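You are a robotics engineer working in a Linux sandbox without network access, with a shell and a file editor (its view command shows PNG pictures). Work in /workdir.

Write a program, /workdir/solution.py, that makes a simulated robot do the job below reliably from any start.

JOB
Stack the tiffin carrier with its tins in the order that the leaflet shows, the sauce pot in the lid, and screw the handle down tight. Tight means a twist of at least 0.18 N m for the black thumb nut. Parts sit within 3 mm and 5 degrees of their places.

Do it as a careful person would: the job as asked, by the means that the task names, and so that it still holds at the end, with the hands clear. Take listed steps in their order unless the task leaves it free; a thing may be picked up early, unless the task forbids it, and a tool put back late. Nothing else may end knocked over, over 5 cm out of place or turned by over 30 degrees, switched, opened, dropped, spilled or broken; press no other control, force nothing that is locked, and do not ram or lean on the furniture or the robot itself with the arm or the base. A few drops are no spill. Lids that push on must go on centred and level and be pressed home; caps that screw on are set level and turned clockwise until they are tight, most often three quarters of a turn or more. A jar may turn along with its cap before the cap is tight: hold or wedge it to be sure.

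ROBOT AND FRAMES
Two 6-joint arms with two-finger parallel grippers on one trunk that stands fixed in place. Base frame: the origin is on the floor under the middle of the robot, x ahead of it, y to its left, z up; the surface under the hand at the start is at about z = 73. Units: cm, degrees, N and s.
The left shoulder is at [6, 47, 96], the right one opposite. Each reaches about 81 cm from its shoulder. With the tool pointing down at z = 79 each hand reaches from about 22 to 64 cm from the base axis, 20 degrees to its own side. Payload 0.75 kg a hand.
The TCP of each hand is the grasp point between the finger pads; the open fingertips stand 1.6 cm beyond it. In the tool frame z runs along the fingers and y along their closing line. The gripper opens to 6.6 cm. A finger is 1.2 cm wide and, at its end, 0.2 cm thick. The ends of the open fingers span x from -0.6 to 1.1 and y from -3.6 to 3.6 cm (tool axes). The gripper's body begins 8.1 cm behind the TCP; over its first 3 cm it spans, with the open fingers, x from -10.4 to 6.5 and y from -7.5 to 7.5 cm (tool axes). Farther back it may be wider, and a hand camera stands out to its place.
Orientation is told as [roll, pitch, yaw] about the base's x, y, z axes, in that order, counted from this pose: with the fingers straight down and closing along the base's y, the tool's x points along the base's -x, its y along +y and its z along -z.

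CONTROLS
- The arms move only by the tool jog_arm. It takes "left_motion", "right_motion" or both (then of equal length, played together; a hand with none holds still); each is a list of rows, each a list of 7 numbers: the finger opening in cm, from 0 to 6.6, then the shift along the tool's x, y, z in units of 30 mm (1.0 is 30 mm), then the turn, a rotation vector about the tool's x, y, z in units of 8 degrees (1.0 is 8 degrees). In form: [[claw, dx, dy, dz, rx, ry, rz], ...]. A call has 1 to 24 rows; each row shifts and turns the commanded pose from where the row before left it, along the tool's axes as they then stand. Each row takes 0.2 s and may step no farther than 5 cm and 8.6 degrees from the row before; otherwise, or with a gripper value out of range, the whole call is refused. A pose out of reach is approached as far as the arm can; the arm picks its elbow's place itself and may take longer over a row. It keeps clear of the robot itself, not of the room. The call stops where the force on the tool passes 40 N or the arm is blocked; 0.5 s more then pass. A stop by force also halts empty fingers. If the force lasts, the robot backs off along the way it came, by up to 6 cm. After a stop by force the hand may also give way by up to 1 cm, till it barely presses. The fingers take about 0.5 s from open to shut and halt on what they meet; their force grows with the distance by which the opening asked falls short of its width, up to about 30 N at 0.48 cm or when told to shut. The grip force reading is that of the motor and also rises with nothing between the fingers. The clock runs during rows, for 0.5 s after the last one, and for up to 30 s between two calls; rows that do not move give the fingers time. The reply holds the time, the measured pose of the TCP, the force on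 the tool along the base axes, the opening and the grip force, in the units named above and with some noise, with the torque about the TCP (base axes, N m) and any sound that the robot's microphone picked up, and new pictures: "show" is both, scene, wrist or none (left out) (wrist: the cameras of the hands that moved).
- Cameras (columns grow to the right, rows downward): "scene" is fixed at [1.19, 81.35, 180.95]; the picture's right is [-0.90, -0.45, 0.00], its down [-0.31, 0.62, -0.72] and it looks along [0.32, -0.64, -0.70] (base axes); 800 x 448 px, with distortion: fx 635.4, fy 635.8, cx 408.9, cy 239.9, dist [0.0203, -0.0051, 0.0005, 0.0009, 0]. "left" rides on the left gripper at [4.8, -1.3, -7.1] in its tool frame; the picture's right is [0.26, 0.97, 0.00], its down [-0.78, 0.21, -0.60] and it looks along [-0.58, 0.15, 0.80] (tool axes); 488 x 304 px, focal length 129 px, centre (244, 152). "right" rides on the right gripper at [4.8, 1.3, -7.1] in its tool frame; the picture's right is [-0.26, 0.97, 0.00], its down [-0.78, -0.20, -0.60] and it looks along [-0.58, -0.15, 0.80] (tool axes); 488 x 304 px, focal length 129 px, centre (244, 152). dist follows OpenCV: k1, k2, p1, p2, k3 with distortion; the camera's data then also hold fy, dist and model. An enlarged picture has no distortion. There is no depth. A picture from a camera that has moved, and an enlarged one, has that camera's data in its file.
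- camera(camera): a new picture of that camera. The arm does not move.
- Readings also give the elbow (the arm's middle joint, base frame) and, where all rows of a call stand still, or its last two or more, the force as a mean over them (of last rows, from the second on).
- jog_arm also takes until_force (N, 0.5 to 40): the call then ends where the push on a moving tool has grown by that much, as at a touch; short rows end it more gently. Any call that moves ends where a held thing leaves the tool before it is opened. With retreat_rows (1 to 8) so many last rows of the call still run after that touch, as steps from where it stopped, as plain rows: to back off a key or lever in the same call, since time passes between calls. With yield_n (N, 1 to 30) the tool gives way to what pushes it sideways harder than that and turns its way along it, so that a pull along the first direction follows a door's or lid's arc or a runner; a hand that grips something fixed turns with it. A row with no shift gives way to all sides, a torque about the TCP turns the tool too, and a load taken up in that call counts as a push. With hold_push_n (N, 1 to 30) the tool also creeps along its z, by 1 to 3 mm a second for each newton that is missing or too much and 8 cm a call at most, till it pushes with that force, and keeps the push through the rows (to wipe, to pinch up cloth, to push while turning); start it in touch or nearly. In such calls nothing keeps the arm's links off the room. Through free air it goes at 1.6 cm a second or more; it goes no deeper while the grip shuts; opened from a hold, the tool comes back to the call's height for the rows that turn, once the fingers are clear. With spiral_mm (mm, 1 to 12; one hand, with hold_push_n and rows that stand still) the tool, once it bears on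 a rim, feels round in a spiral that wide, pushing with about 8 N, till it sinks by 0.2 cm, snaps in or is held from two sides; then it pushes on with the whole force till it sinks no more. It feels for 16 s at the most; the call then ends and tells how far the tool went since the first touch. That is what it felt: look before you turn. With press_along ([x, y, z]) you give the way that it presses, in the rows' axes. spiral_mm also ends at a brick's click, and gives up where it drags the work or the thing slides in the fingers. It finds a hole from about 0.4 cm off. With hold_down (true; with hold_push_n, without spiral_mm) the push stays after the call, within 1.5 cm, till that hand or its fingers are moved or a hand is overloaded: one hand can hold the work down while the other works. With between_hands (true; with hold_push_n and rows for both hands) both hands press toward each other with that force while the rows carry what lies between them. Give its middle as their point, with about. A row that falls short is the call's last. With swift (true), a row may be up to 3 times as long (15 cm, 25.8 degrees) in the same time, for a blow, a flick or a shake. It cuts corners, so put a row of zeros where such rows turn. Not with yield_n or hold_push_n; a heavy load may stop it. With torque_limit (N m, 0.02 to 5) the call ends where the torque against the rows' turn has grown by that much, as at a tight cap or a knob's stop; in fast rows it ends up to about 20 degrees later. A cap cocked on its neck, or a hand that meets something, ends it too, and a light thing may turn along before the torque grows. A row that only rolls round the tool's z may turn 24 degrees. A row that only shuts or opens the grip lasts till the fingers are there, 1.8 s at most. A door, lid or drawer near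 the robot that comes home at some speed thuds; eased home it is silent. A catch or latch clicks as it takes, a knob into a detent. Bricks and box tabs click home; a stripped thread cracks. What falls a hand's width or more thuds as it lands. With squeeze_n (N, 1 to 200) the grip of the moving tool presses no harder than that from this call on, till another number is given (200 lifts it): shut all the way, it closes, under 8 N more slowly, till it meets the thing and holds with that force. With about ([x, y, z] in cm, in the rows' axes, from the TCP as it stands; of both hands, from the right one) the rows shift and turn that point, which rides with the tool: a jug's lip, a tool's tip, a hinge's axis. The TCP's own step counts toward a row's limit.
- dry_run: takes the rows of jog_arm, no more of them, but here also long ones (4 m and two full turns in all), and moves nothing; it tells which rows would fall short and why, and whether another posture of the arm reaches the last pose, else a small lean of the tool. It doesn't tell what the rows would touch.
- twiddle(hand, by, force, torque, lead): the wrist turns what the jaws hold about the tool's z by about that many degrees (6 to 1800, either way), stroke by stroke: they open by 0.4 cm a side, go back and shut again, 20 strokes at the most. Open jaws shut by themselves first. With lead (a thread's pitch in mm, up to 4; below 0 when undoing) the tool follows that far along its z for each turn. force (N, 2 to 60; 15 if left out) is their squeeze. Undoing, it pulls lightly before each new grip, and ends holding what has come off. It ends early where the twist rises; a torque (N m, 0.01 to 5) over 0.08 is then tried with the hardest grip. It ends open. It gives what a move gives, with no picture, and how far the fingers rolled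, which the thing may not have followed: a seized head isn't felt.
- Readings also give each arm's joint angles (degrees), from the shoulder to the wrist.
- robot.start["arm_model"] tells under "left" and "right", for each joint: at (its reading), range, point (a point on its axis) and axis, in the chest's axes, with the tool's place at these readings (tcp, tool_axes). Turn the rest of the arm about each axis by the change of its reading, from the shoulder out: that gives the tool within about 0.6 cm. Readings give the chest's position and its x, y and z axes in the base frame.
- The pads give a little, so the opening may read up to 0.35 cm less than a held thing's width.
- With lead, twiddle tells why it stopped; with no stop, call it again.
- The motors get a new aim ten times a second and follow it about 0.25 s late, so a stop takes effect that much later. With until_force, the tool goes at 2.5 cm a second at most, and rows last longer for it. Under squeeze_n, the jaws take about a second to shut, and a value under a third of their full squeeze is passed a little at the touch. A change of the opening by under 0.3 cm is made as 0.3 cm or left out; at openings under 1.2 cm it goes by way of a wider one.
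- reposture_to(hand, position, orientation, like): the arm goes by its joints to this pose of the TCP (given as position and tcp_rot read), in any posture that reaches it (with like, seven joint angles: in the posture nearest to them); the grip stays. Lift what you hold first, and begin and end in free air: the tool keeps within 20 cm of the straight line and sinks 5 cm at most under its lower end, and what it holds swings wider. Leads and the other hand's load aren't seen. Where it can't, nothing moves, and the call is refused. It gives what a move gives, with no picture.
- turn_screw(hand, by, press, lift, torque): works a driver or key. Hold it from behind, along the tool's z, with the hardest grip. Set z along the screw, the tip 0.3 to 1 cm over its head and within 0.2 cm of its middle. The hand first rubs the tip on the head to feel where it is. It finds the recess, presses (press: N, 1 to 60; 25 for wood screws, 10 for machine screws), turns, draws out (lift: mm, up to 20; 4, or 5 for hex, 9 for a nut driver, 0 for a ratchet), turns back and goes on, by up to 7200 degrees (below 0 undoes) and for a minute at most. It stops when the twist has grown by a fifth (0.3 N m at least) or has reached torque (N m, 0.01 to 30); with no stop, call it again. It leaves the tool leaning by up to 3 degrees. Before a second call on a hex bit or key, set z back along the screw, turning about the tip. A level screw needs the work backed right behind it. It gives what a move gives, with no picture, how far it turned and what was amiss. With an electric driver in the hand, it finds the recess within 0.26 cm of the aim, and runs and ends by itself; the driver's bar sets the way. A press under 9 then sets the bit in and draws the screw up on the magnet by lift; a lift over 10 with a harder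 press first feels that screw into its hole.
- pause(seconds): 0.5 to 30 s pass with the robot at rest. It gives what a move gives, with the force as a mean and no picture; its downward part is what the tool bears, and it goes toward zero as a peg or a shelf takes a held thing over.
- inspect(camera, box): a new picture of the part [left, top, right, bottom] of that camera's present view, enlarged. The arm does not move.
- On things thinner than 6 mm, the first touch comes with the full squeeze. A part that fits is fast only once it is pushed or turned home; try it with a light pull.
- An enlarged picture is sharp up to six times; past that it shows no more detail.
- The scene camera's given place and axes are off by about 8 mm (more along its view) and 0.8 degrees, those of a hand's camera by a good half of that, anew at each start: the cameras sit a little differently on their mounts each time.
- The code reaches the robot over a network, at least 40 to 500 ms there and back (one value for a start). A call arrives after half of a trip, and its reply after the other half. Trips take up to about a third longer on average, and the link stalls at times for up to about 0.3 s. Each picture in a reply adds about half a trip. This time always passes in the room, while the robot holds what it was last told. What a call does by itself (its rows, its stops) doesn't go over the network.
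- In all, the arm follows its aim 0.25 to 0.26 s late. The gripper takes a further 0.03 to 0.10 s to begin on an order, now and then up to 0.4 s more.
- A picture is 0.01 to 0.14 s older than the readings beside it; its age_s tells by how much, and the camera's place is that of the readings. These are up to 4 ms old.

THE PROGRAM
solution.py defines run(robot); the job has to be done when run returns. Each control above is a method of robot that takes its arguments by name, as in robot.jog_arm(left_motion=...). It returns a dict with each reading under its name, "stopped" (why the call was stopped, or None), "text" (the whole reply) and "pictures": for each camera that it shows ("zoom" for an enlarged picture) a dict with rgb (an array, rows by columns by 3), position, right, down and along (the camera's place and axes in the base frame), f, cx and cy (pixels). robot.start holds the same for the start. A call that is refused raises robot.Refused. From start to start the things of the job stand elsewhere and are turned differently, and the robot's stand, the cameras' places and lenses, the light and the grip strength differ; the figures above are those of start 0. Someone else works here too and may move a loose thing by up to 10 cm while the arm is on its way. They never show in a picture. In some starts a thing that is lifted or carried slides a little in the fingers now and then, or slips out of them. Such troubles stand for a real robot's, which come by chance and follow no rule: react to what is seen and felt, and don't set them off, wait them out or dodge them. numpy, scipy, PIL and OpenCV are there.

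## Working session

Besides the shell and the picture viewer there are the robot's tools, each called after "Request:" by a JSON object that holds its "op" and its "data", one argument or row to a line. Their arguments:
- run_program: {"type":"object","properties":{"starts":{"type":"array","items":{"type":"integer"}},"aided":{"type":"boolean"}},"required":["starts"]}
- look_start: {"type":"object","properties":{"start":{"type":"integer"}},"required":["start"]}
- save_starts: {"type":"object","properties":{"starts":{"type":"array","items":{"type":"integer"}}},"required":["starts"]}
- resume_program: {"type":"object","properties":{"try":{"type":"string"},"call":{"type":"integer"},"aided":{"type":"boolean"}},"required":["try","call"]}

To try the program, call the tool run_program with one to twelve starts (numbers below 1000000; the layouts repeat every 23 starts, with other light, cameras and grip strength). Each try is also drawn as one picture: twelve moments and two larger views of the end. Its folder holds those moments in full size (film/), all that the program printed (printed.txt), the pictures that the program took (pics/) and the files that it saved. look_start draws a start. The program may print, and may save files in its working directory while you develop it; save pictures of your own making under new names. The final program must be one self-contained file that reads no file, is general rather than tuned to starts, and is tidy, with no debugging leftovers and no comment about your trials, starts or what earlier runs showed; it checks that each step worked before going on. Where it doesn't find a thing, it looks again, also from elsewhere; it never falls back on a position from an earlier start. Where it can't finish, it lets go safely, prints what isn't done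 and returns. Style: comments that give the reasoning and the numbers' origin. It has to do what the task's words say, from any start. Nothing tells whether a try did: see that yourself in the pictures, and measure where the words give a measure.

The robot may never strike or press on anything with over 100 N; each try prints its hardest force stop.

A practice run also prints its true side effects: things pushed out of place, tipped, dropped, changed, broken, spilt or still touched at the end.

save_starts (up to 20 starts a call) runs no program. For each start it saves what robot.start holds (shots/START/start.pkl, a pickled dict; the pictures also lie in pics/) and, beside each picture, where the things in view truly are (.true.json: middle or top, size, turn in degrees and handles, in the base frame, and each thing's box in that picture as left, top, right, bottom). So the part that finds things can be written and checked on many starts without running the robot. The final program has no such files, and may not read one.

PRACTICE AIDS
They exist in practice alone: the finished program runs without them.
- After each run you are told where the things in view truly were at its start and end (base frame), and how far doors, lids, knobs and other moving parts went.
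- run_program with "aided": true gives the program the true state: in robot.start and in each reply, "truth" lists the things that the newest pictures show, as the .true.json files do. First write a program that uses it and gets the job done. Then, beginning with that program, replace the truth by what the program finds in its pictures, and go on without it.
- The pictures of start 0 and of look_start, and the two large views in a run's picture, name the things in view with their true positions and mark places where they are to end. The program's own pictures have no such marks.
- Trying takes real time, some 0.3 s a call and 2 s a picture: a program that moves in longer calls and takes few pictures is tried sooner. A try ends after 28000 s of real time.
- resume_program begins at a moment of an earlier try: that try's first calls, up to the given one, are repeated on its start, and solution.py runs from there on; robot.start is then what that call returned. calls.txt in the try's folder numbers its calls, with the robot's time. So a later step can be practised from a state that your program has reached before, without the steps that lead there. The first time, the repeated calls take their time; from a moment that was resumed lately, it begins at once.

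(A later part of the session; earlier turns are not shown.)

```bash
cd /workdir; ls; wc -l src/*.py; ls dev; ls runs | tail -30
```

```text
dev
pics
runs
shots
solution.py
src
start0
   103 src/1_geometry.py
    95 src/2_kinematics.py
   202 src/3_shapes.py
   138 src/4_pictures.py
   194 src/5_world.py
   166 src/6_finding.py
   166 src/7_arm.py
   108 src/8_room.py
   205 src/9a_scout.py
   117 src/9b_plans.py
    93 src/9c_worker.py
   296 src/9d_fitter.py
   159 src/9e_nuts.py
   142 src/9f_job.py
  2184 total
all4.sh
bench.py
bl.py
cal.py
cal7.pkl
cmp.py
dims.py
dims2.py
e1.py
e2.py
e3.py
e4.py
e5.py
e6.py
ed.py
em.py
fing.py
fr.py
full.py
harness.py
j.py
kin.py
lay.py
lg.py
m.py
mk.sh
mont.py
off.py
ortho.py
r1.py
r2.py
r3.py
r4.py
r5.py
sim.py
st.py
t1.py
t10.py
t11.py
t12.py
t13.py
t14.py
t15.py
t16.py
t17.py
t18.py
t19.py
t2.py
t20.py
t21.py
t22.py
t23.py
t24.py
t25.py
t26.py
t3.py
t4.py
t5.py
t6.py
t7.py
t8.py
t9.py
util.py
vis.py
032_start5
033_start5
035_start31
035_start32
035_start33
035_start35
035_start39
035_start40
035_start44
036_start46
036_start47
036_start48
036_start49
036_start52
036_start53
036_start57
036_start59
037_start73
037_start74
037_start78
037_start83
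037_start84
037_start87
037_start88
037_start89
038_start78
039_start78
040_start78
041_start78
042_start78
```

```bash
cd /workdir; cat src/1_geometry.py src/2_kinematics.py src/3_shapes.py
```

```text
"""Stacks the tiffin carrier as the leaflet shows and screws its handle down."""
import collections
import contextlib
import copy
import functools
import itertools

import cv2
import numpy as np
from scipy import fft
from scipy.optimize import linear_sum_assignment
from scipy.spatial.transform import Rotation


class Trouble(Exception):
    """A step did not work; the text says which."""


# ---------------------------------------------------------------------------
# Geometry. Poses are 4 x 4 matrices; units are cm and degrees throughout.
# ---------------------------------------------------------------------------

RAD = np.pi / 180
UP = np.array([0., 0., 1.])


def shift(x=0., y=0., z=0.):
    pose = np.eye(4)
    pose[:3, 3] = x, y, z
    return pose


def _turn(degrees, i, j):
    pose = np.eye(4)
    pose[i, i] = pose[j, j] = np.cos(degrees * RAD)
    pose[j, i] = np.sin(degrees * RAD)
    pose[i, j] = -pose[j, i]
    return pose


def turn_x(degrees):
    return _turn(degrees, 1, 2)


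def turn_y(degrees):
    return _turn(degrees, 2, 0)


def turn_z(degrees):
    return _turn(degrees, 0, 1)


def inv(pose):
    out = np.eye(4)
    out[:3, :3] = pose[:3, :3].T
    out[:3, 3] = -out[:3, :3] @ pose[:3, 3]
    return out


def carry(pose, points):
    return np.asarray(points, float) @ pose[:3, :3].T + pose[:3, 3]


def from_vector(v):
    """The pose of six numbers: a shift and a rotation vector."""
    pose = shift(*v[:3])
    pose[:3, :3] = cv2.Rodrigues(np.asarray(v[3:], float) * RAD)[0]
    return pose


def to_vector(pose):
    return np.r_[pose[:3, 3], Rotation.from_matrix(pose[:3, :3]).as_rotvec() / RAD]


def twists(pose, points, axes):
    """How `pose` moves, in its own axes, per degree about each axis through each point."""
    linear = np.cross(axes, pose[:3, 3] - points) * RAD
    return np.c_[linear @ pose[:3, :3], axes @ pose[:3, :3]].T


def frame_twists(pose, frame):
    """How `pose` moves, in its own axes, per shift and turn in the axes of `frame`."""
    slides = np.r_[pose[:3, :3].T @ frame[:3, :3], np.zeros((3, 3))]
    return np.c_[slides, twists(pose, frame[:3, 3], frame[:3, :3].T)]


def heading(pose):
    return np.arctan2(pose[1, 0], pose[0, 0]) / RAD


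def tilt(pose):
    return np.arccos(np.clip(pose[2, 2], -1, 1)) / RAD


def upright(pose):
    return shift(*pose[:3, 3]) @ turn_z(heading(pose))


def apart(a, b):
    """The distance between two poses as seen from above."""
    return np.linalg.norm(a[:2, 3] - b[:2, 3])


# ---------------------------------------------------------------------------
# The arms' kinematics
# ---------------------------------------------------------------------------

DOWN = np.diag([-1., 1., -1., 1.])      # the tool's axes at roll = pitch = yaw = 0
FLANGE = turn_y(-90) @ DOWN
# Link lengths from the robot's arm_model: the elbow lies 30 above and 6 ahead
# of the shoulder, the wrist 30 beyond the elbow, the TCP 20 beyond the wrist.
UPPER, CRANK, FOREARM, HAND = 30., 6., 30., 20.
# The joints' ranges less a margin. The elbow and the wrist also stay 14
# degrees from straight, where a small step of the tool is a large one of a joint.
JOINT_LOW = np.array([-120., -95., 25., -165., 14., -168.])
JOINT_HIGH = np.array([120., 66., 170., 165., 120., 168.])


class Linkage:
    """An arm as its readings tell it, and the errors that put it elsewhere."""

    # Expected errors: six joint zeros (mostly in the wrist), the shoulder's place,
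    # and the camera's place and aim on its mount, as the robot's data give them.
    SPREAD = np.array([.6, .6, .6, 2., 1.5, 2.3] + [.4] * 3 + [.4] * 3 + [.5] * 3)

    def __init__(self, shoulder, mount):
        self.shoulder = np.asarray(shoulder, float)
        self.mount = mount
        self.errors, self._cache = np.zeros(15), {}

    def chain(self, q):
        """The tool's pose at joint angles q, with a point on each joint's axis and that axis."""
        waist = shift(*self.shoulder) @ turn_z(q[0]) @ turn_y(q[1])
        elbow = waist @ shift(CRANK, 0, UPPER) @ turn_y(q[2] - 90)
        wrist = elbow @ shift(FOREARM) @ turn_x(q[3]) @ turn_y(q[4])
        tool = wrist @ turn_x(q[5]) @ shift(HAND) @ FLANGE
        points = np.array([f[:3, 3] for f in (waist, waist, elbow, wrist, wrist, wrist)])
        axes = np.array([UP, waist[:3, 1], elbow[:3, 1], elbow[:3, 0], wrist[:3, 1], wrist[:3, 0]])
        return tool, points, axes

    def forward(self, q):
        return self.chain(q)[0]

    def joints(self, tool):
        """Joint angles for a tool pose, elbow up; beyond reach, those of the straight arm."""
        flange = tool[:3, :3] @ FLANGE[:3, :3].T
        wrist = tool[:3, 3] - HAND * flange[:, 0] - self.shoulder
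        upper, crank = np.hypot(UPPER, CRANK), np.arctan2(CRANK, UPPER)
        span = np.clip(np.linalg.norm(wrist), 2., upper + FOREARM - 1e-6)
        rise = np.arctan2(wrist[2], np.hypot(wrist[0], wrist[1]))
        rise += np.arccos((upper ** 2 + span ** 2 - FOREARM ** 2) / (2 * upper * span))
        bend = np.arccos((span ** 2 - upper ** 2 - FOREARM ** 2) / (2 * upper * FOREARM))
        q = np.array([np.arctan2(wrist[1], wrist[0]), np.pi / 2 - rise - crank, bend + crank]) / RAD
        m = (turn_z(q[0]) @ turn_y(q[1] + q[2] - 90))[:3, :3].T @ flange
        return np.r_[q, np.arctan2(m[1, 0], -m[2, 0]) / RAD, np.arccos(np.clip(m[0, 0], -1, 1)) / RAD,
                     np.arctan2(m[0, 1], m[0, 2]) / RAD]

    def slack(self, tool):
        """Degrees between a tool pose and the nearest joint limit; below 0 it is out of reach."""
        q = self.joints(tool)
        return min((q - JOINT_LOW).min(), (JOINT_HIGH - q).min())

    def _real(self, read):
        key = read.tobytes() + self.errors.tobytes()
        if key not in self._cache:
            q = self.joints(read)
            tool, points, axes = self.chain(q + self.errors[:6])
            if len(self._cache) > 500:
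                self._cache.clear()
            self._cache[key] = shift(*self.errors[6:9]) @ tool @ inv(self.forward(q)) @ read, points, axes
        return self._cache[key]

    def true(self, read):
        """Where the tool really is when it reads so."""
        return self._real(read)[0]

    def as_read(self, true):
        """What the tool reads when it really is there."""
        read = true
        for _ in range(3):
            read = read @ inv(self.true(read)) @ true
        return read

    def ease(self, true):
        """The slack with which the tool gets to a real pose."""
        too_far = np.linalg.norm(carry(true, [0, 0, -HAND]) - self.shoulder) > 63
        return -99. if too_far or self.slack(true) < -20 else self.slack(self.as_read(true))

    def lens(self):
        """The camera's real pose in the tool's frame."""
        return self.mount @ from_vector(self.errors[9:])

    def error_twists(self, pose, read):
        """How something at `pose` that rides on the tool moves with the first nine errors."""
        _, points, axes = self._real(read)
        return np.c_[twists(pose, points, axes), frame_twists(pose, np.eye(4))[:, :3]]


# ---------------------------------------------------------------------------
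# The parts' shapes. Sizes were measured in close-up pictures. Each part's
# origin is the middle of its underside, and x runs through its ears.
# ---------------------------------------------------------------------------

def _between(start, step, low, high):
    """Where the lines start + t * step enter and leave the span from low to high."""
    step = np.where(np.abs(step) < 1e-9, 1e-9, step)
    a, b = (low - start) / step, (high - start) / step
    return np.minimum(a, b), np.maximum(a, b)


def _within(start, step, radius):
    """Where the lines start + t * step enter and leave a cylinder round the z axis."""
    a = (step[:, :2] ** 2).sum(1) + 1e-12
    b = (start[:, :2] * step[:, :2]).sum(1)
    square = b * b - a * ((start[:, :2] ** 2).sum(1) - radius ** 2)
    root = np.sqrt(np.maximum(square, 0))
    return np.where(square > 0, (-b - root) / a, 9.), np.where(square > 0, (-b + root) / a, -9.)


class Cylinder:
    """Upright, perhaps bored. `edges` names what counts: top, far side of the top, bottom, sides, hole."""

    def __init__(self, radius, low, high, x=0., bore=0., edges="tbsh"):
        self.radius, self.low, self.high, self.bore, self.edges = radius, low, high, bore, edges
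        self.foot = np.array([x, 0., 0.])

    def lines(self, eye, step):
        """Points on the edges, about `step` apart, and the edges' directions there."""
        x, y, _ = eye - self.foot
        for key, radius, z in (("t", self.radius, self.high), ("f", self.radius, self.high),
                               ("b", self.radius, self.low), ("h", self.bore, self.high)):
            if key in self.edges and radius:
                a = np.linspace(0, 2 * np.pi, int(6 + 2 * np.pi * radius / step), endpoint=False)
                a = a[x * np.cos(a) + y * np.sin(a) < radius] if key == "f" else a
                yield (self.foot + np.c_[radius * np.cos(a), radius * np.sin(a), np.full_like(a, z)],
                       np.c_[-np.sin(a), np.cos(a), 0 * a])
        if "s" in self.edges and np.hypot(x, y) > self.radius:
            z = np.linspace(self.low, self.high, int(4 + (self.high - self.low) / step))[1:-1]
            for side in (1, -1):
                a = np.arctan2(y, x) + side * np.arccos(self.radius / np.hypot(x, y))
                yield (self.foot + self.radius * np.array([np.cos(a), np.sin(a), 0]) + np.outer(z, UP),
                       np.tile(UP, (len(z), 1)))

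    def hides(self, points, eye, grow):
        start, step = points - self.foot, eye - points
        enter, leave = _between(start[:, 2], step[:, 2], self.low - grow, self.high + grow)
        a, b = _within(start, step, self.radius + grow)
        enter, leave = np.maximum(np.maximum(enter, a), 0), np.minimum(np.minimum(leave, b), 1)
        a, b = _within(start, step, self.bore - grow) if self.bore > max(grow, 0) else (9., -9.)
        return (enter < leave) & ((enter < a) | (leave > b))

    def distance(self, points):
        r = np.linalg.norm(points[:, :2] - self.foot[:2], axis=1)
        side = np.maximum(r - self.radius, self.bore - r if self.bore else -9.)
        end = np.maximum(self.low - points[:, 2], points[:, 2] - self.high)
        return np.hypot(np.maximum(side, 0), np.maximum(end, 0))

    def moved(self, x, z):
        return Cylinder(self.radius, self.low + z, self.high + z, self.foot[0] + x, self.bore, self.edges)

    def skin(self):
        """Points on the side and the top, a centimetre apart at the most."""
        rings = [(self.radius, z) for z in np.linspace(self.low, self.high, int(2 + self.high - self.low))]
        rings += [(radius, self.high) for radius in np.arange(self.radius - 1, self.bore, -1)]
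        return self.foot + [[radius * np.cos(a), radius * np.sin(a), z] for radius, z in rings
                            for a in np.linspace(0, 2 * np.pi, int(2 + 7 * radius), endpoint=False)]


class Block:
    """A box given by its spans in the frame `pose`. `edges` names the axes whose edges show."""

    def __init__(self, x, y, z, pose=np.eye(4), edges="xyz"):
        spans = np.array([x, y, z], float)
        self.pose = pose @ shift(*spans.mean(1))
        self.half, self.edges = np.abs(spans[:, 1] - spans[:, 0]) / 2, edges

    def lines(self, eye, step):
        for axis, a, b in itertools.product(range(3), (1, -1), (1, -1)):
            if "xyz"[axis] in self.edges:
                t = np.linspace(-1, 1, int(4 + 2 * self.half[axis] / step))[1:-1]
                points = np.roll(np.c_[t, np.full_like(t, a), np.full_like(t, b)], axis, 1) * self.half
                yield carry(self.pose, points), np.tile(self.pose[:3, axis], (len(t), 1))

    def hides(self, points, eye, grow):
        start = carry(inv(self.pose), points)
        enter, leave = _between(start, carry(inv(self.pose), eye) - start, -self.half - grow, self.half + grow)
        return np.maximum(enter.max(1), 0) < np.minimum(leave.min(1), 1)

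    def distance(self, points):
        return np.linalg.norm(np.maximum(np.abs(carry(inv(self.pose), points)) - self.half, 0), axis=1)

    def moved(self, x, z):
        return Block(*np.c_[-self.half, self.half], shift(x, 0, z) @ self.pose, self.edges)

    def skin(self, step=1.):
        grid = itertools.product(*(np.linspace(-h, h, int(2 + 2 * h / step)) for h in self.half))
        return carry(self.pose, list(grid))


class Bar(Block):
    """A block with rounded edges, of which only the silhouette shows."""

    def __init__(self, x, y, z, radius, pose=np.eye(4)):
        super().__init__(x, y, z, pose)
        self.radius = radius

    def lines(self, eye, step):
        for points, directions in Block(*np.c_[-self.half, self.half] + [self.radius, -self.radius]).lines(eye, step):
            normal = np.cross(directions[0], carry(inv(self.pose), eye) - points[0])
            normal *= np.sign(normal @ points[0]) / np.linalg.norm(normal)
            if (normal * points[0] >= 0).all():
                yield carry(self.pose, points + self.radius * normal), directions @ self.pose[:3, :3].T

    def hides(self, points, eye, grow):
        return super().hides(points, eye, grow - .42 * self.radius)      # the largest box inside it

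    def moved(self, x, z):
        return Bar(*np.c_[-self.half, self.half], self.radius, shift(x, 0, z) @ self.pose)


def outline(solids, eye, step, within=None):
    """The edge points of a shape that show from `eye`, with their directions."""
    found = [(p, d, np.full(len(p), i)) for i, solid in enumerate(solids) for p, d in solid.lines(eye, step)]
    points, directions, owner = (np.concatenate(column) for column in zip(*found))
    if within:
        keep = within(points)
        points, directions, owner = points[keep], directions[keep], owner[keep]
    keep = np.ones(len(points), bool)
    for i, solid in enumerate(solids):
        # Shrunk by 0.1 mm, a solid doesn't hide its own edges; where two solids meet there is no edge.
        keep &= ~solid.hides(points, eye, -.012) & ((owner == i) | (solid.distance(points) > .02))
    return points[keep], directions[keep]


BOARD_TOP = 73.8        # the table at 73, and 0.8 of board
TABLE_TOP = 73.
ROD_X, ROD_TOP = 7.4, 18.5
RODS = np.array([[ROD_X, 0, 0], [-ROD_X, 0, 0]])
TIN_RADIUS, TIN_HEIGHT = 5.49, 3.6


def ears(low, high, root, edges="x"):
    return [solid for s in (1, -1) for solid in (
        Cylinder(1.095, low, high, x=s * ROD_X, bore=.368),
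        Block((s * root, s * 6.8), (-.695, .695), (low, high), edges=edges))]


def handle_leg(s):
    return Block((-.2, .2), (-.69, .69), (.1, 4.3), pose=shift(s * 4.62, 0, .2) @ turn_y(-s * 23.3), edges="z")


SHAPES = {
    "board": [Block((-44, 44), (-17, 17), (0, .8), edges="xy")],
    "frame": [Cylinder(.3, .7, ROD_TOP, x=x, edges="ts") for x in RODS[:, 0]]
             + [Cylinder(5.6, .4, .8, edges="t"), Block((-8.5, 8.5), (-1.1, 1.1), (.4, .8), edges="xy")],
    "tin": [Cylinder(TIN_RADIUS, .2, TIN_HEIGHT, bore=5.2, edges="fbs"), Cylinder(5.25, 0, 2., edges="")]
           + ears(2.28, 3.3, 5.4),
    "lid": [Cylinder(5.59, .12, .42), Cylinder(2.6, .3, 1.6, bore=2.27, edges="tsh")] + ears(.13, .9, 5.42, "xy"),
    "pot": [Cylinder(2., 0, 1, edges="b"), Cylinder(2.2, .21, 2.2, edges="bs"), Cylinder(2.225, 2.1, 2.62, edges="fb")],
    "handle": [Bar((-3.25, 3.25), (-.85, .85), (3.65, 5.2), .3), handle_leg(1), handle_leg(-1)] + ears(0, .41, 4.5),
    "nut": [Cylinder(1.3, .6, 2., bore=.32), Cylinder(.78, 0, .7, edges="bs")],
}

# A finger, as two convex pieces in the tool's frame with y counted from its pad:
# the tip's size is in the robot's data, the rest was measured in the hand's pictures.
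FINGER = [np.array([[x, y, z] for x, thick, z in piece for y in (0, thick)]) for piece in (
    [(1.1, .25, 1.6), (-.6, .25, 1.6), (1.9, 1.7, -3.5), (-3., 1.7, -6.)],
    [(1.8, 2., -3.), (2.9, 2.2, -3.8), (3.3, 2.2, -5.), (3.1, 2.2, -8.1), (-3., 2.2, -8.1), (-3., 2.2, -6.)])]


def fingers(gap):
    return [(piece + [0, gap / 2, 0]) * [1, side, 1] for piece in FINGER for side in (1, -1)]


@functools.lru_cache(None)
def hand_blocks(gap, side):
    """The hand as blocks in the tool's frame: the fingers in slices, their rail, motor and both cameras."""
    blocks = [Block((-2.8, 2.8), (-7.5, 7.5), (-11.2, -8.1)), Block((-3.2, 3.2), (-3.6, 3.6), (-23, -11)),
              Block((-10.4, -2), (-2.4, 2.4), (-13.5, -8.4)), Block((3, 6.5), (side * -.4, side * 3), (-10, -6.5))]
    for x, thick, z in (((-.8, 1.2), .45, (1.6, .9)), ((-1.3, 1.5), .85, (.9, -.5)),
                        ((-2.1, 1.9), 1.55, (-.5, -3)), ((-3, 3.3), 2.2, (-3, -8.1))):
        blocks += [Block(x, (s * gap / 2, s * (gap / 2 + thick)), z) for s in (1, -1)]
    return tuple(blocks)


@functools.lru_cache(None)
def skin(solids):
    return np.vstack([solid.skin() for solid in solids])


@functools.lru_cache(None)
def corners(blocks):
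    return np.vstack([block.skin(99) for block in blocks])


@functools.lru_cache(None)
def bounds(solids):
    return Block(*np.c_[skin(solids).min(0) - .1, skin(solids).max(0) + .1])
```

```bash
cd /workdir; cat src/4_pictures.py src/5_world.py
```

```text
# ---------------------------------------------------------------------------
# Pictures, and fitting a shape to the edges in one
# ---------------------------------------------------------------------------

def camera_pose(data):
    u, _, v = np.linalg.svd(np.c_[data["right"], data["down"], data["along"]])
    pose = shift(*data["position"])
    pose[:3, :3] = u @ v
    return pose


class Picture:
    """A picture from a hand's camera, whole or enlarged."""

    def __init__(self, data, arm):
        self.rgb, self.f, self.arm, self.stance = data["rgb"], data["f"], arm, arm.stance
        self.centre = np.array([data["cx"], data["cy"]]) - .5
        self.read = camera_pose(data) @ inv(arm.mount)
        # The root evens out the grain between dark and bright parts.
        self.smooth = cv2.GaussianBlur(16 * np.sqrt(self.rgb.astype(np.float32) + 8), (0, 0), .8)
        self.gap, self.free = arm.gap, self._beside_fingers(arm.gap)

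    def _beside_fingers(self, gap):
        mask = np.zeros(self.rgb.shape[:2], np.uint8)
        for piece in fingers(gap):
            corners = self.pixels(carry(inv(self.arm.lens()), piece))
            cv2.fillConvexPoly(mask, cv2.convexHull(corners.astype(np.int32)), 1)
        # A margin of 2.5 degrees covers what isn't known of the camera's mount.
        return cv2.distanceTransform(1 - mask, cv2.DIST_L2, 3) > 2.5 * RAD * self.f

    def tool(self):
        return self.arm.true(self.read) @ self.stance.pose

    def camera(self):
        return self.tool() @ self.arm.lens()

    def pose_of(self, thing):
        """Where a thing was when the picture was taken."""
        return self.tool() @ thing.place.pose if thing.place.hand is self.arm else thing.pose

    def pixels(self, points):
        """The pixels of points given in the camera's frame."""
        return self.centre + self.f * points[..., :2] / np.maximum(points[..., 2:], .1)

    def shows(self, points):
        pixels = self.pixels(points)
        inner = np.clip(pixels, 3, np.subtract(self.free.shape[::-1], 4))
        u, v = inner.astype(int).T
        # The camera sits 1.3 cm off the hand's middle: fingers that are open farther hide nothing between them.
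        between = (np.abs(carry(self.arm.lens(), points)[:, 1]) < self.gap / 2) & (self.gap > 2.2)
        return (points[:, 2] > 1) & (inner == pixels).all(1) & (self.free[v, u] | between)

    def project(self, pose, points, directions):
        """Edge points in the camera's frame, their pixels and the edges' normals in the picture."""
        points = carry(pose, points)
        pixels = self.pixels(points)
        along = self.pixels(points + .01 * directions @ pose[:3, :3].T) - pixels
        along /= np.linalg.norm(along, axis=1, keepdims=True) + 1e-12
        return points, pixels, np.c_[-along[:, 1], along[:, 0]]

    def nearest_edges(self, pixels, normals, reach):
        """How far along each normal an edge lies, preferring strong and near ones, and a weight for it."""
        steps = np.arange(-reach - 2, reach + 2.1, .5)
        profile = 0
        for aside in (-1.2, 0, 1.2):
            line = (pixels + aside * normals[:, ::-1] * [1, -1])[:, None] + steps[:, None] * normals[:, None]
            profile += cv2.remap(self.smooth, line.astype(np.float32), None, cv2.INTER_LINEAR,
                                 borderMode=cv2.BORDER_REPLICATE) / 3
        slope = np.linalg.norm(profile[:, 2:] - profile[:, :-2], axis=2)
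        before, here, after, steps = slope[:, :-2], slope[:, 1:-1], slope[:, 2:], steps[2:-2]
        peak = (here >= before) & (here > after) & (here > 2.5)     # the grain gives slopes up to about 2
        best = (peak * here / (here + 12) * np.exp(-.5 * (steps / (.6 * reach)) ** 2)).argmax(1)
        before, here, after, peak = (a[np.arange(len(best)), best] for a in (before, here, after, peak))
        offset = steps[best] + .25 * (before - after) / np.minimum(before - 2 * here + after, -1e-6)
        return np.where(peak, offset, reach), peak * here / (here + 10)

    def outline(self, solids, pose, hidden):
        """The edge points, and their directions, that show of a shape at `pose` in the camera's frame."""
        eye = inv(pose)[:3, 3]
        nearest = min(solid.distance(eye[None])[0] for solid in solids)
        points, directions = outline(solids, eye, max(2.5 * nearest / self.f, .03),
                                     lambda p: self.shows(carry(pose, p)))
        if len(points):
            keep = ~hidden(points)
            points, directions = points[keep], directions[keep]
        # One point to three pixels, so that a far edge counts for no more than it shows.
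        keep = np.unique(self.pixels(carry(pose, points)) // 3, axis=0, return_index=True)[1]
        return points[keep], directions[keep]

    def edge_distances(self):
        """For each of eight directions, how many pixels it is to the nearest edge that faces so."""
        slopes = cv2.Sobel(self.smooth, -1, 1, 0) + 1j * cv2.Sobel(self.smooth, -1, 0, 1)
        slope = np.sqrt((slopes ** 2).sum(2))       # over the three colours; Sobel gives eight times the slope
        edges = cv2.Canny(slope.real.astype(np.int16), slope.imag.astype(np.int16), 16, 24, L2gradient=True) > 0
        facing = [np.abs(np.sin(np.angle(slope) - a)) < .3 for a in np.arange(8) * np.pi / 8]
        return np.array([cv2.distanceTransform(np.uint8(~(edges & ok)), cv2.DIST_L2, 3) for ok in facing])

    def scores(self, poses, points, directions, blur):
        """For many poses at once, the share of an outline that has a fitting edge within about `blur` pixels."""
        turns = poses[:, :3, :3].transpose(0, 2, 1).astype(np.float32)
        seen = np.float32(points) @ turns + np.float32(poses[:, None, :3, 3])
        along = np.float32(directions) @ turns
        along = along[..., :2] * seen[..., 2:] - seen[..., :2] * along[..., 2:]
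        facing = np.rint(np.arctan2(along[..., 0], -along[..., 1]) * 8 / np.pi).astype(int) % 8
        pixels = np.clip(np.rint(self.pixels(seen)), 0, np.subtract(self.free.shape[::-1], 1)).astype(int)
        return (1 / (1 + (self.edge_distances[facing, pixels[..., 1], pixels[..., 0]] / blur) ** 2)).mean(1)

    def fit(self, points, directions, pose, spread, reach):
        """Moves an outline, at `pose` in the camera's frame, onto the edges within `reach` pixels of it."""
        moved, prior = np.zeros(6), np.diag(1 / np.square(spread))
        for limit in np.geomspace(max(reach, 2), 2, 4 + int(3 * np.log2(max(reach, 2) / 2))):
            pose = pose @ from_vector(step) if moved.any() else pose
            seen, pixels, normals = self.project(pose, points, directions)
            offsets, weights = self.nearest_edges(pixels, normals, limit)
            across = np.c_[normals, -(normals * seen[:, :2]).sum(1) / seen[:, 2]] * self.f / seen[:, 2:]
            across = across @ pose[:3, :3]
            slopes = np.c_[across, np.cross(points, across) * RAD]
            step = np.zeros(6)
            for scale in (limit / 2, limit / 3, limit / 5, limit / 5):
                # An edge is found to about half a pixel; strays count less.
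                weighted = slopes.T * weights / (1 + ((offsets - slopes @ step) / scale) ** 2) / .5 ** 2
                step = np.linalg.solve(weighted @ slopes + prior, weighted @ offsets - prior @ moved)
            moved += step + 1e-12
        match = np.mean((np.abs(offsets - slopes @ step) < .8) & (weights > 0))
        return Fit(self, pose, weighted @ slopes, weighted @ offsets, step, match, points)


class Fit:
    """What one picture tells of a shape's pose: a quadratic cost round `pose` in the camera's frame."""

    def __init__(self, picture, pose, information, pull, step, match, points):
        self.picture, self.pose, self.match, self.points = picture, pose, match, points
        self.information = information + 1e-3 * np.eye(6)
        self.best = np.linalg.solve(self.information, pull + 1e-3 * step)
        self.found = pose @ from_vector(step)


# ---------------------------------------------------------------------------
# The world: the things' poses and the arms' errors, adjusted together to all
# that the pictures have shown. The joint readings repeat to a tenth of a
# millimetre but are off by millimetres and degrees; the pictures tell by how much.
# ---------------------------------------------------------------------------

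# How far a pose may be from its first guess: shifts in cm and turns in degrees, in its own axes.
FLAT = np.array([3, 3, .03, .15, .15, 20])      # on the board
LOOSE = np.array([3, 3, .6, 15, 15, 20])        # over its edge, or not yet known
HELD = np.array([.4, .4, .4, 5, 5, 5])          # in the fingers
STANCE = np.array([.03, .03, .03, .06, .06, .06])       # a tool, beyond what its arm's fifteen errors explain
BENT = np.array([.15, .15, .15, .6, .6, .6])        # the same under a load or a push


# The rounds of a search: its blur as a share of the spread, the share of poses kept, the outline points used.
BREEDING = [(.25, .05, 60), (.2, .035, 100), (.13, .025, 100), (.1, .02, 150), (.06, .015, 150), (.03, .01, 200),
            (0, .007, 200), (0, 0, 250)]
PENALTY = .012      # of two poses that fit alike, the one nearer to the guess wins


def on_board(pose):
    return shift(z=BOARD_TOP - pose[2, 3]) @ upright(pose)


class Place:
    """A pose that holds for a while: where a thing stands, how it sits in a hand, or a tool's local error."""

    def __init__(self, pose, spread, hand=None, guess=None):
        self.pose, self.spread, self.hand = pose, np.asarray(spread, float), hand
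        self.guess = pose if guess is None else guess


class Thing:
    def __init__(self, name, kind, place=None):
        self.name, self.kind, self.place, self.solids = name, kind, place, tuple(SHAPES[kind])
        self.top = kind, name.split()[0], shift()       # what shows from above: its kind, colour and pose
        self.grasp = self.home = None       # how it was last taken, and from where
        self.match = .7     # a true fit matches at least this share of its outline, a false one about .4

    @property
    def pose(self):
        hand = self.place.hand
        return hand.tool @ self.place.pose if hand else self.place.pose


class Sighting:
    """A fit, with the weight that is left once its shared errors are allowed for."""

    def __init__(self, fit, place):
        self.pose, self.best, self.place, self.trust = fit.pose, fit.best, place, 1.
        picture, hand = fit.picture, place.hand
        self.viewer = (picture.arm, picture.read, picture.stance)
        self.holder = hand and (hand, hand.read, hand.stance)
        # The shapes hold to 0.15 mm. Blur shifts an outline by a quarter pixel, which reads as depth.
        ray = np.r_[inv(fit.pose)[:3, 3] - fit.points.mean(0), 0, 0, 0]
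        size = np.sqrt(fit.points.var(0).sum())
        floor = np.diag([.015] * 3 + [.015 / size / RAD] * 3) ** 2
        floor += np.outer(ray, ray) * (ray @ ray) * (.25 / picture.f / size) ** 2
        self.information = np.linalg.inv(np.linalg.inv(fit.information) + floor)

    def linearise(self):
        """The misfit, and its slopes by all that it depends on."""
        arm, read, stance = self.viewer
        tool, pose = arm.true(read) @ stance.pose, self.place.pose
        movers = [(-1, arm, read, stance, tool)]
        if self.place.hand is arm:
            pose, movers = tool @ pose, []
        elif self.holder:
            hand, read, stance = self.holder
            movers.append((1, hand, read, stance, hand.true(read) @ stance.pose))
            pose = movers[1][-1] @ pose
        camera = tool @ arm.lens()
        slopes = {self.place: np.eye(6), arm: np.c_[np.zeros((6, 9)), -frame_twists(pose, camera)]}
        for sign, mover, read, stance, frame in movers:
            slopes.setdefault(mover, np.zeros((6, 15)))[:, :9] = sign * mover.error_twists(pose, read)
            slopes[stance] = sign * frame_twists(pose, frame)
        return to_vector(inv(camera @ self.pose) @ pose) - self.best, slopes


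class World:
    def __init__(self, arms):
        self.arms, self.things, self.board = arms, [], None
        self.sightings, self.lasting = [], None       # the first `lasting` sightings are kept for good

    def adjust(self, rounds=3):
        """Gauss-Newton over all errors and places; sightings that disagree with the rest lose weight."""
        for turn in range(rounds):
            terms = [s.linearise() for s in self.sightings]
            places = [p for p in dict.fromkeys(p for _, slopes in terms for p in slopes) if p not in self.arms]
            spreads = [a.SPREAD for a in self.arms] + [p.spread for p in places]
            ends = np.cumsum([len(spread) for spread in spreads])
            index = dict(zip(self.arms + places, np.split(np.arange(ends[-1]), ends[:-1])))
            off = np.concatenate([a.errors for a in self.arms] + [to_vector(inv(p.guess) @ p.pose) for p in places])
            matrix = np.diag(np.concatenate(spreads) ** -2.)
            pull = -matrix @ off
            for sighting, (misfit, slopes) in zip(self.sightings, terms):
                if turn:
                    sighting.trust = 1 / (1 + misfit @ sighting.information @ misfit / 15)
                columns, slope = np.concatenate([index[p] for p in slopes]), np.hstack(list(slopes.values()))
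                weighted = slope.T @ sighting.information * sighting.trust
                matrix[np.ix_(columns, columns)] += weighted @ slope
                pull[columns] -= weighted @ misfit
            step = np.linalg.solve(matrix, pull)
            for arm in self.arms:
                arm.errors += step[index[arm]]
            for place in places:
                place.pose = place.pose @ from_vector(step[index[place]])

    def outline(self, picture, thing, pose):
        """What a picture shows of a thing at `pose`; other things, and the other hand, may hide it."""
        camera = picture.camera()
        others = [(inv(o.pose), o.solids) for o in self.things if o not in (thing, self.board)]
        others += [(inv(arm.tool), arm.blocks()) for arm in self.arms
                   if arm is not picture.arm and picture.stance is picture.arm.stance]

        def hidden(points):
            covered = np.zeros(len(points), bool)
            for frame, solids in others:
                local, eye = carry(frame @ pose, points), carry(frame, camera[:3, 3])
                if bounds(solids).hides(local, eye, 0.).any():
                    for solid in solids:
                        covered |= solid.hides(local, eye, 0.)
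            return covered

        return picture.outline(thing.solids, inv(camera) @ pose, hidden)

    def explore(self, pictures, thing, pose, spread, pivot, count):
        """The pose, within about `spread` round `pivot`, whose outline lies best on the pictures' edges.

        Rims, food and neighbouring parts give many parallel edges, on which a fit that only goes
        downhill would come to rest. So poses are drawn at random, and the best are bred ever more narrowly.
        """
        views, chance = [], np.random.default_rng(0)
        for picture in pictures:
            points, directions = self.outline(picture, thing, pose)
            if len(points) >= 12:
                order = chance.permutation(len(points))
                seen = inv(picture.camera()) @ pose
                scale = picture.f / np.linalg.norm(carry(seen, points), axis=1).mean()      # pixels to a cm
                views.append((picture, seen, points[order], directions[order], scale))
                pivot = shift(*points.mean(0)) if pivot is None else pivot
        if not views:
            return pose
        slack = .15 if len(views) > 1 else 0.       # cm by which two cameras may disagree

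        def moves(draws):
            poses = np.tile(np.eye(4), (len(draws), 1, 1))
            poses[:, :3, 3] = draws[:, :3] * spread[:3]
            poses[:, :3, :3] = Rotation.from_rotvec(draws[:, 3:] * spread[3:], degrees=True).as_matrix()
            return pivot @ poses @ inv(pivot)

        draws = chance.standard_normal((count, 6)) * chance.uniform(0, 1, (count, 1))
        for coarse, kept, size in BREEDING:
            poses = moves(draws)
            merit = -PENALTY * np.abs(draws).sum(1)
            for picture, seen, points, directions, scale in views:
                blur = max(1., scale * slack, scale * coarse * spread[0])
                merit += picture.scores(seen @ poses, points[:size], directions[:size], blur) / len(views)
            best = draws[np.argsort(-merit)[:int(kept * count) + 1]]
            a, b, c = best[chance.integers(len(best), size=(3, count // 5))]
            draws = np.r_[best, a + (b - c) * chance.uniform(0, .7, (len(a), 1))]
        return pose @ moves(best[:1])[0]

    def fit(self, picture, thing, doubt, pose=None):
        """Fits a thing that is within `doubt` cm of its pose (or of `pose`), without any effect on what is known."""
        camera = picture.camera()
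        pose = picture.pose_of(thing) if pose is None else pose
        spread = np.minimum(thing.place.spread + [0, 0, doubt, 2 * doubt, 2 * doubt, 0], np.repeat([1, 8], 3) * doubt)
        reach = min(doubt * picture.f / np.linalg.norm(camera[:3, 3] - pose[:3, 3]), 30)
        if thing is not self.board and reach > 3:
            pose, reach = self.explore([picture], thing, pose, spread * [1, 1, .5, .5, .5, 1], None, 1000), 2.5
        points, directions = self.outline(picture, thing, pose)
        return picture.fit(points, directions, inv(camera) @ pose, spread, reach) if len(points) >= 12 else None

    def refine(self, pictures, things, doubts, least=.5):
        """Fits things in all pictures, ever more narrowly, and keeps the fits that match `least` of the outline.

        Returns the matches of the first thing.
        """
        if self.lasting:
            del self.sightings[self.lasting:-40]
        earlier = len(self.sightings)
        for doubt in doubts:
            fits = [(self.fit(picture, thing, doubt), thing) for thing in things for picture in pictures]
            fits = [(fit, thing) for fit, thing in fits if fit and fit.match >= least]
            self.sightings[earlier:] = [Sighting(fit, thing.place) for fit, thing in fits]
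            self.adjust()
        return [fit.match for fit, thing in fits if thing is things[0]]

    def inside(self, points):
        """How far within the board's edge points lie, seen from above."""
        return ([44, 17] - np.abs(carry(inv(self.board.pose), points)[..., :2])).min(-1)
```

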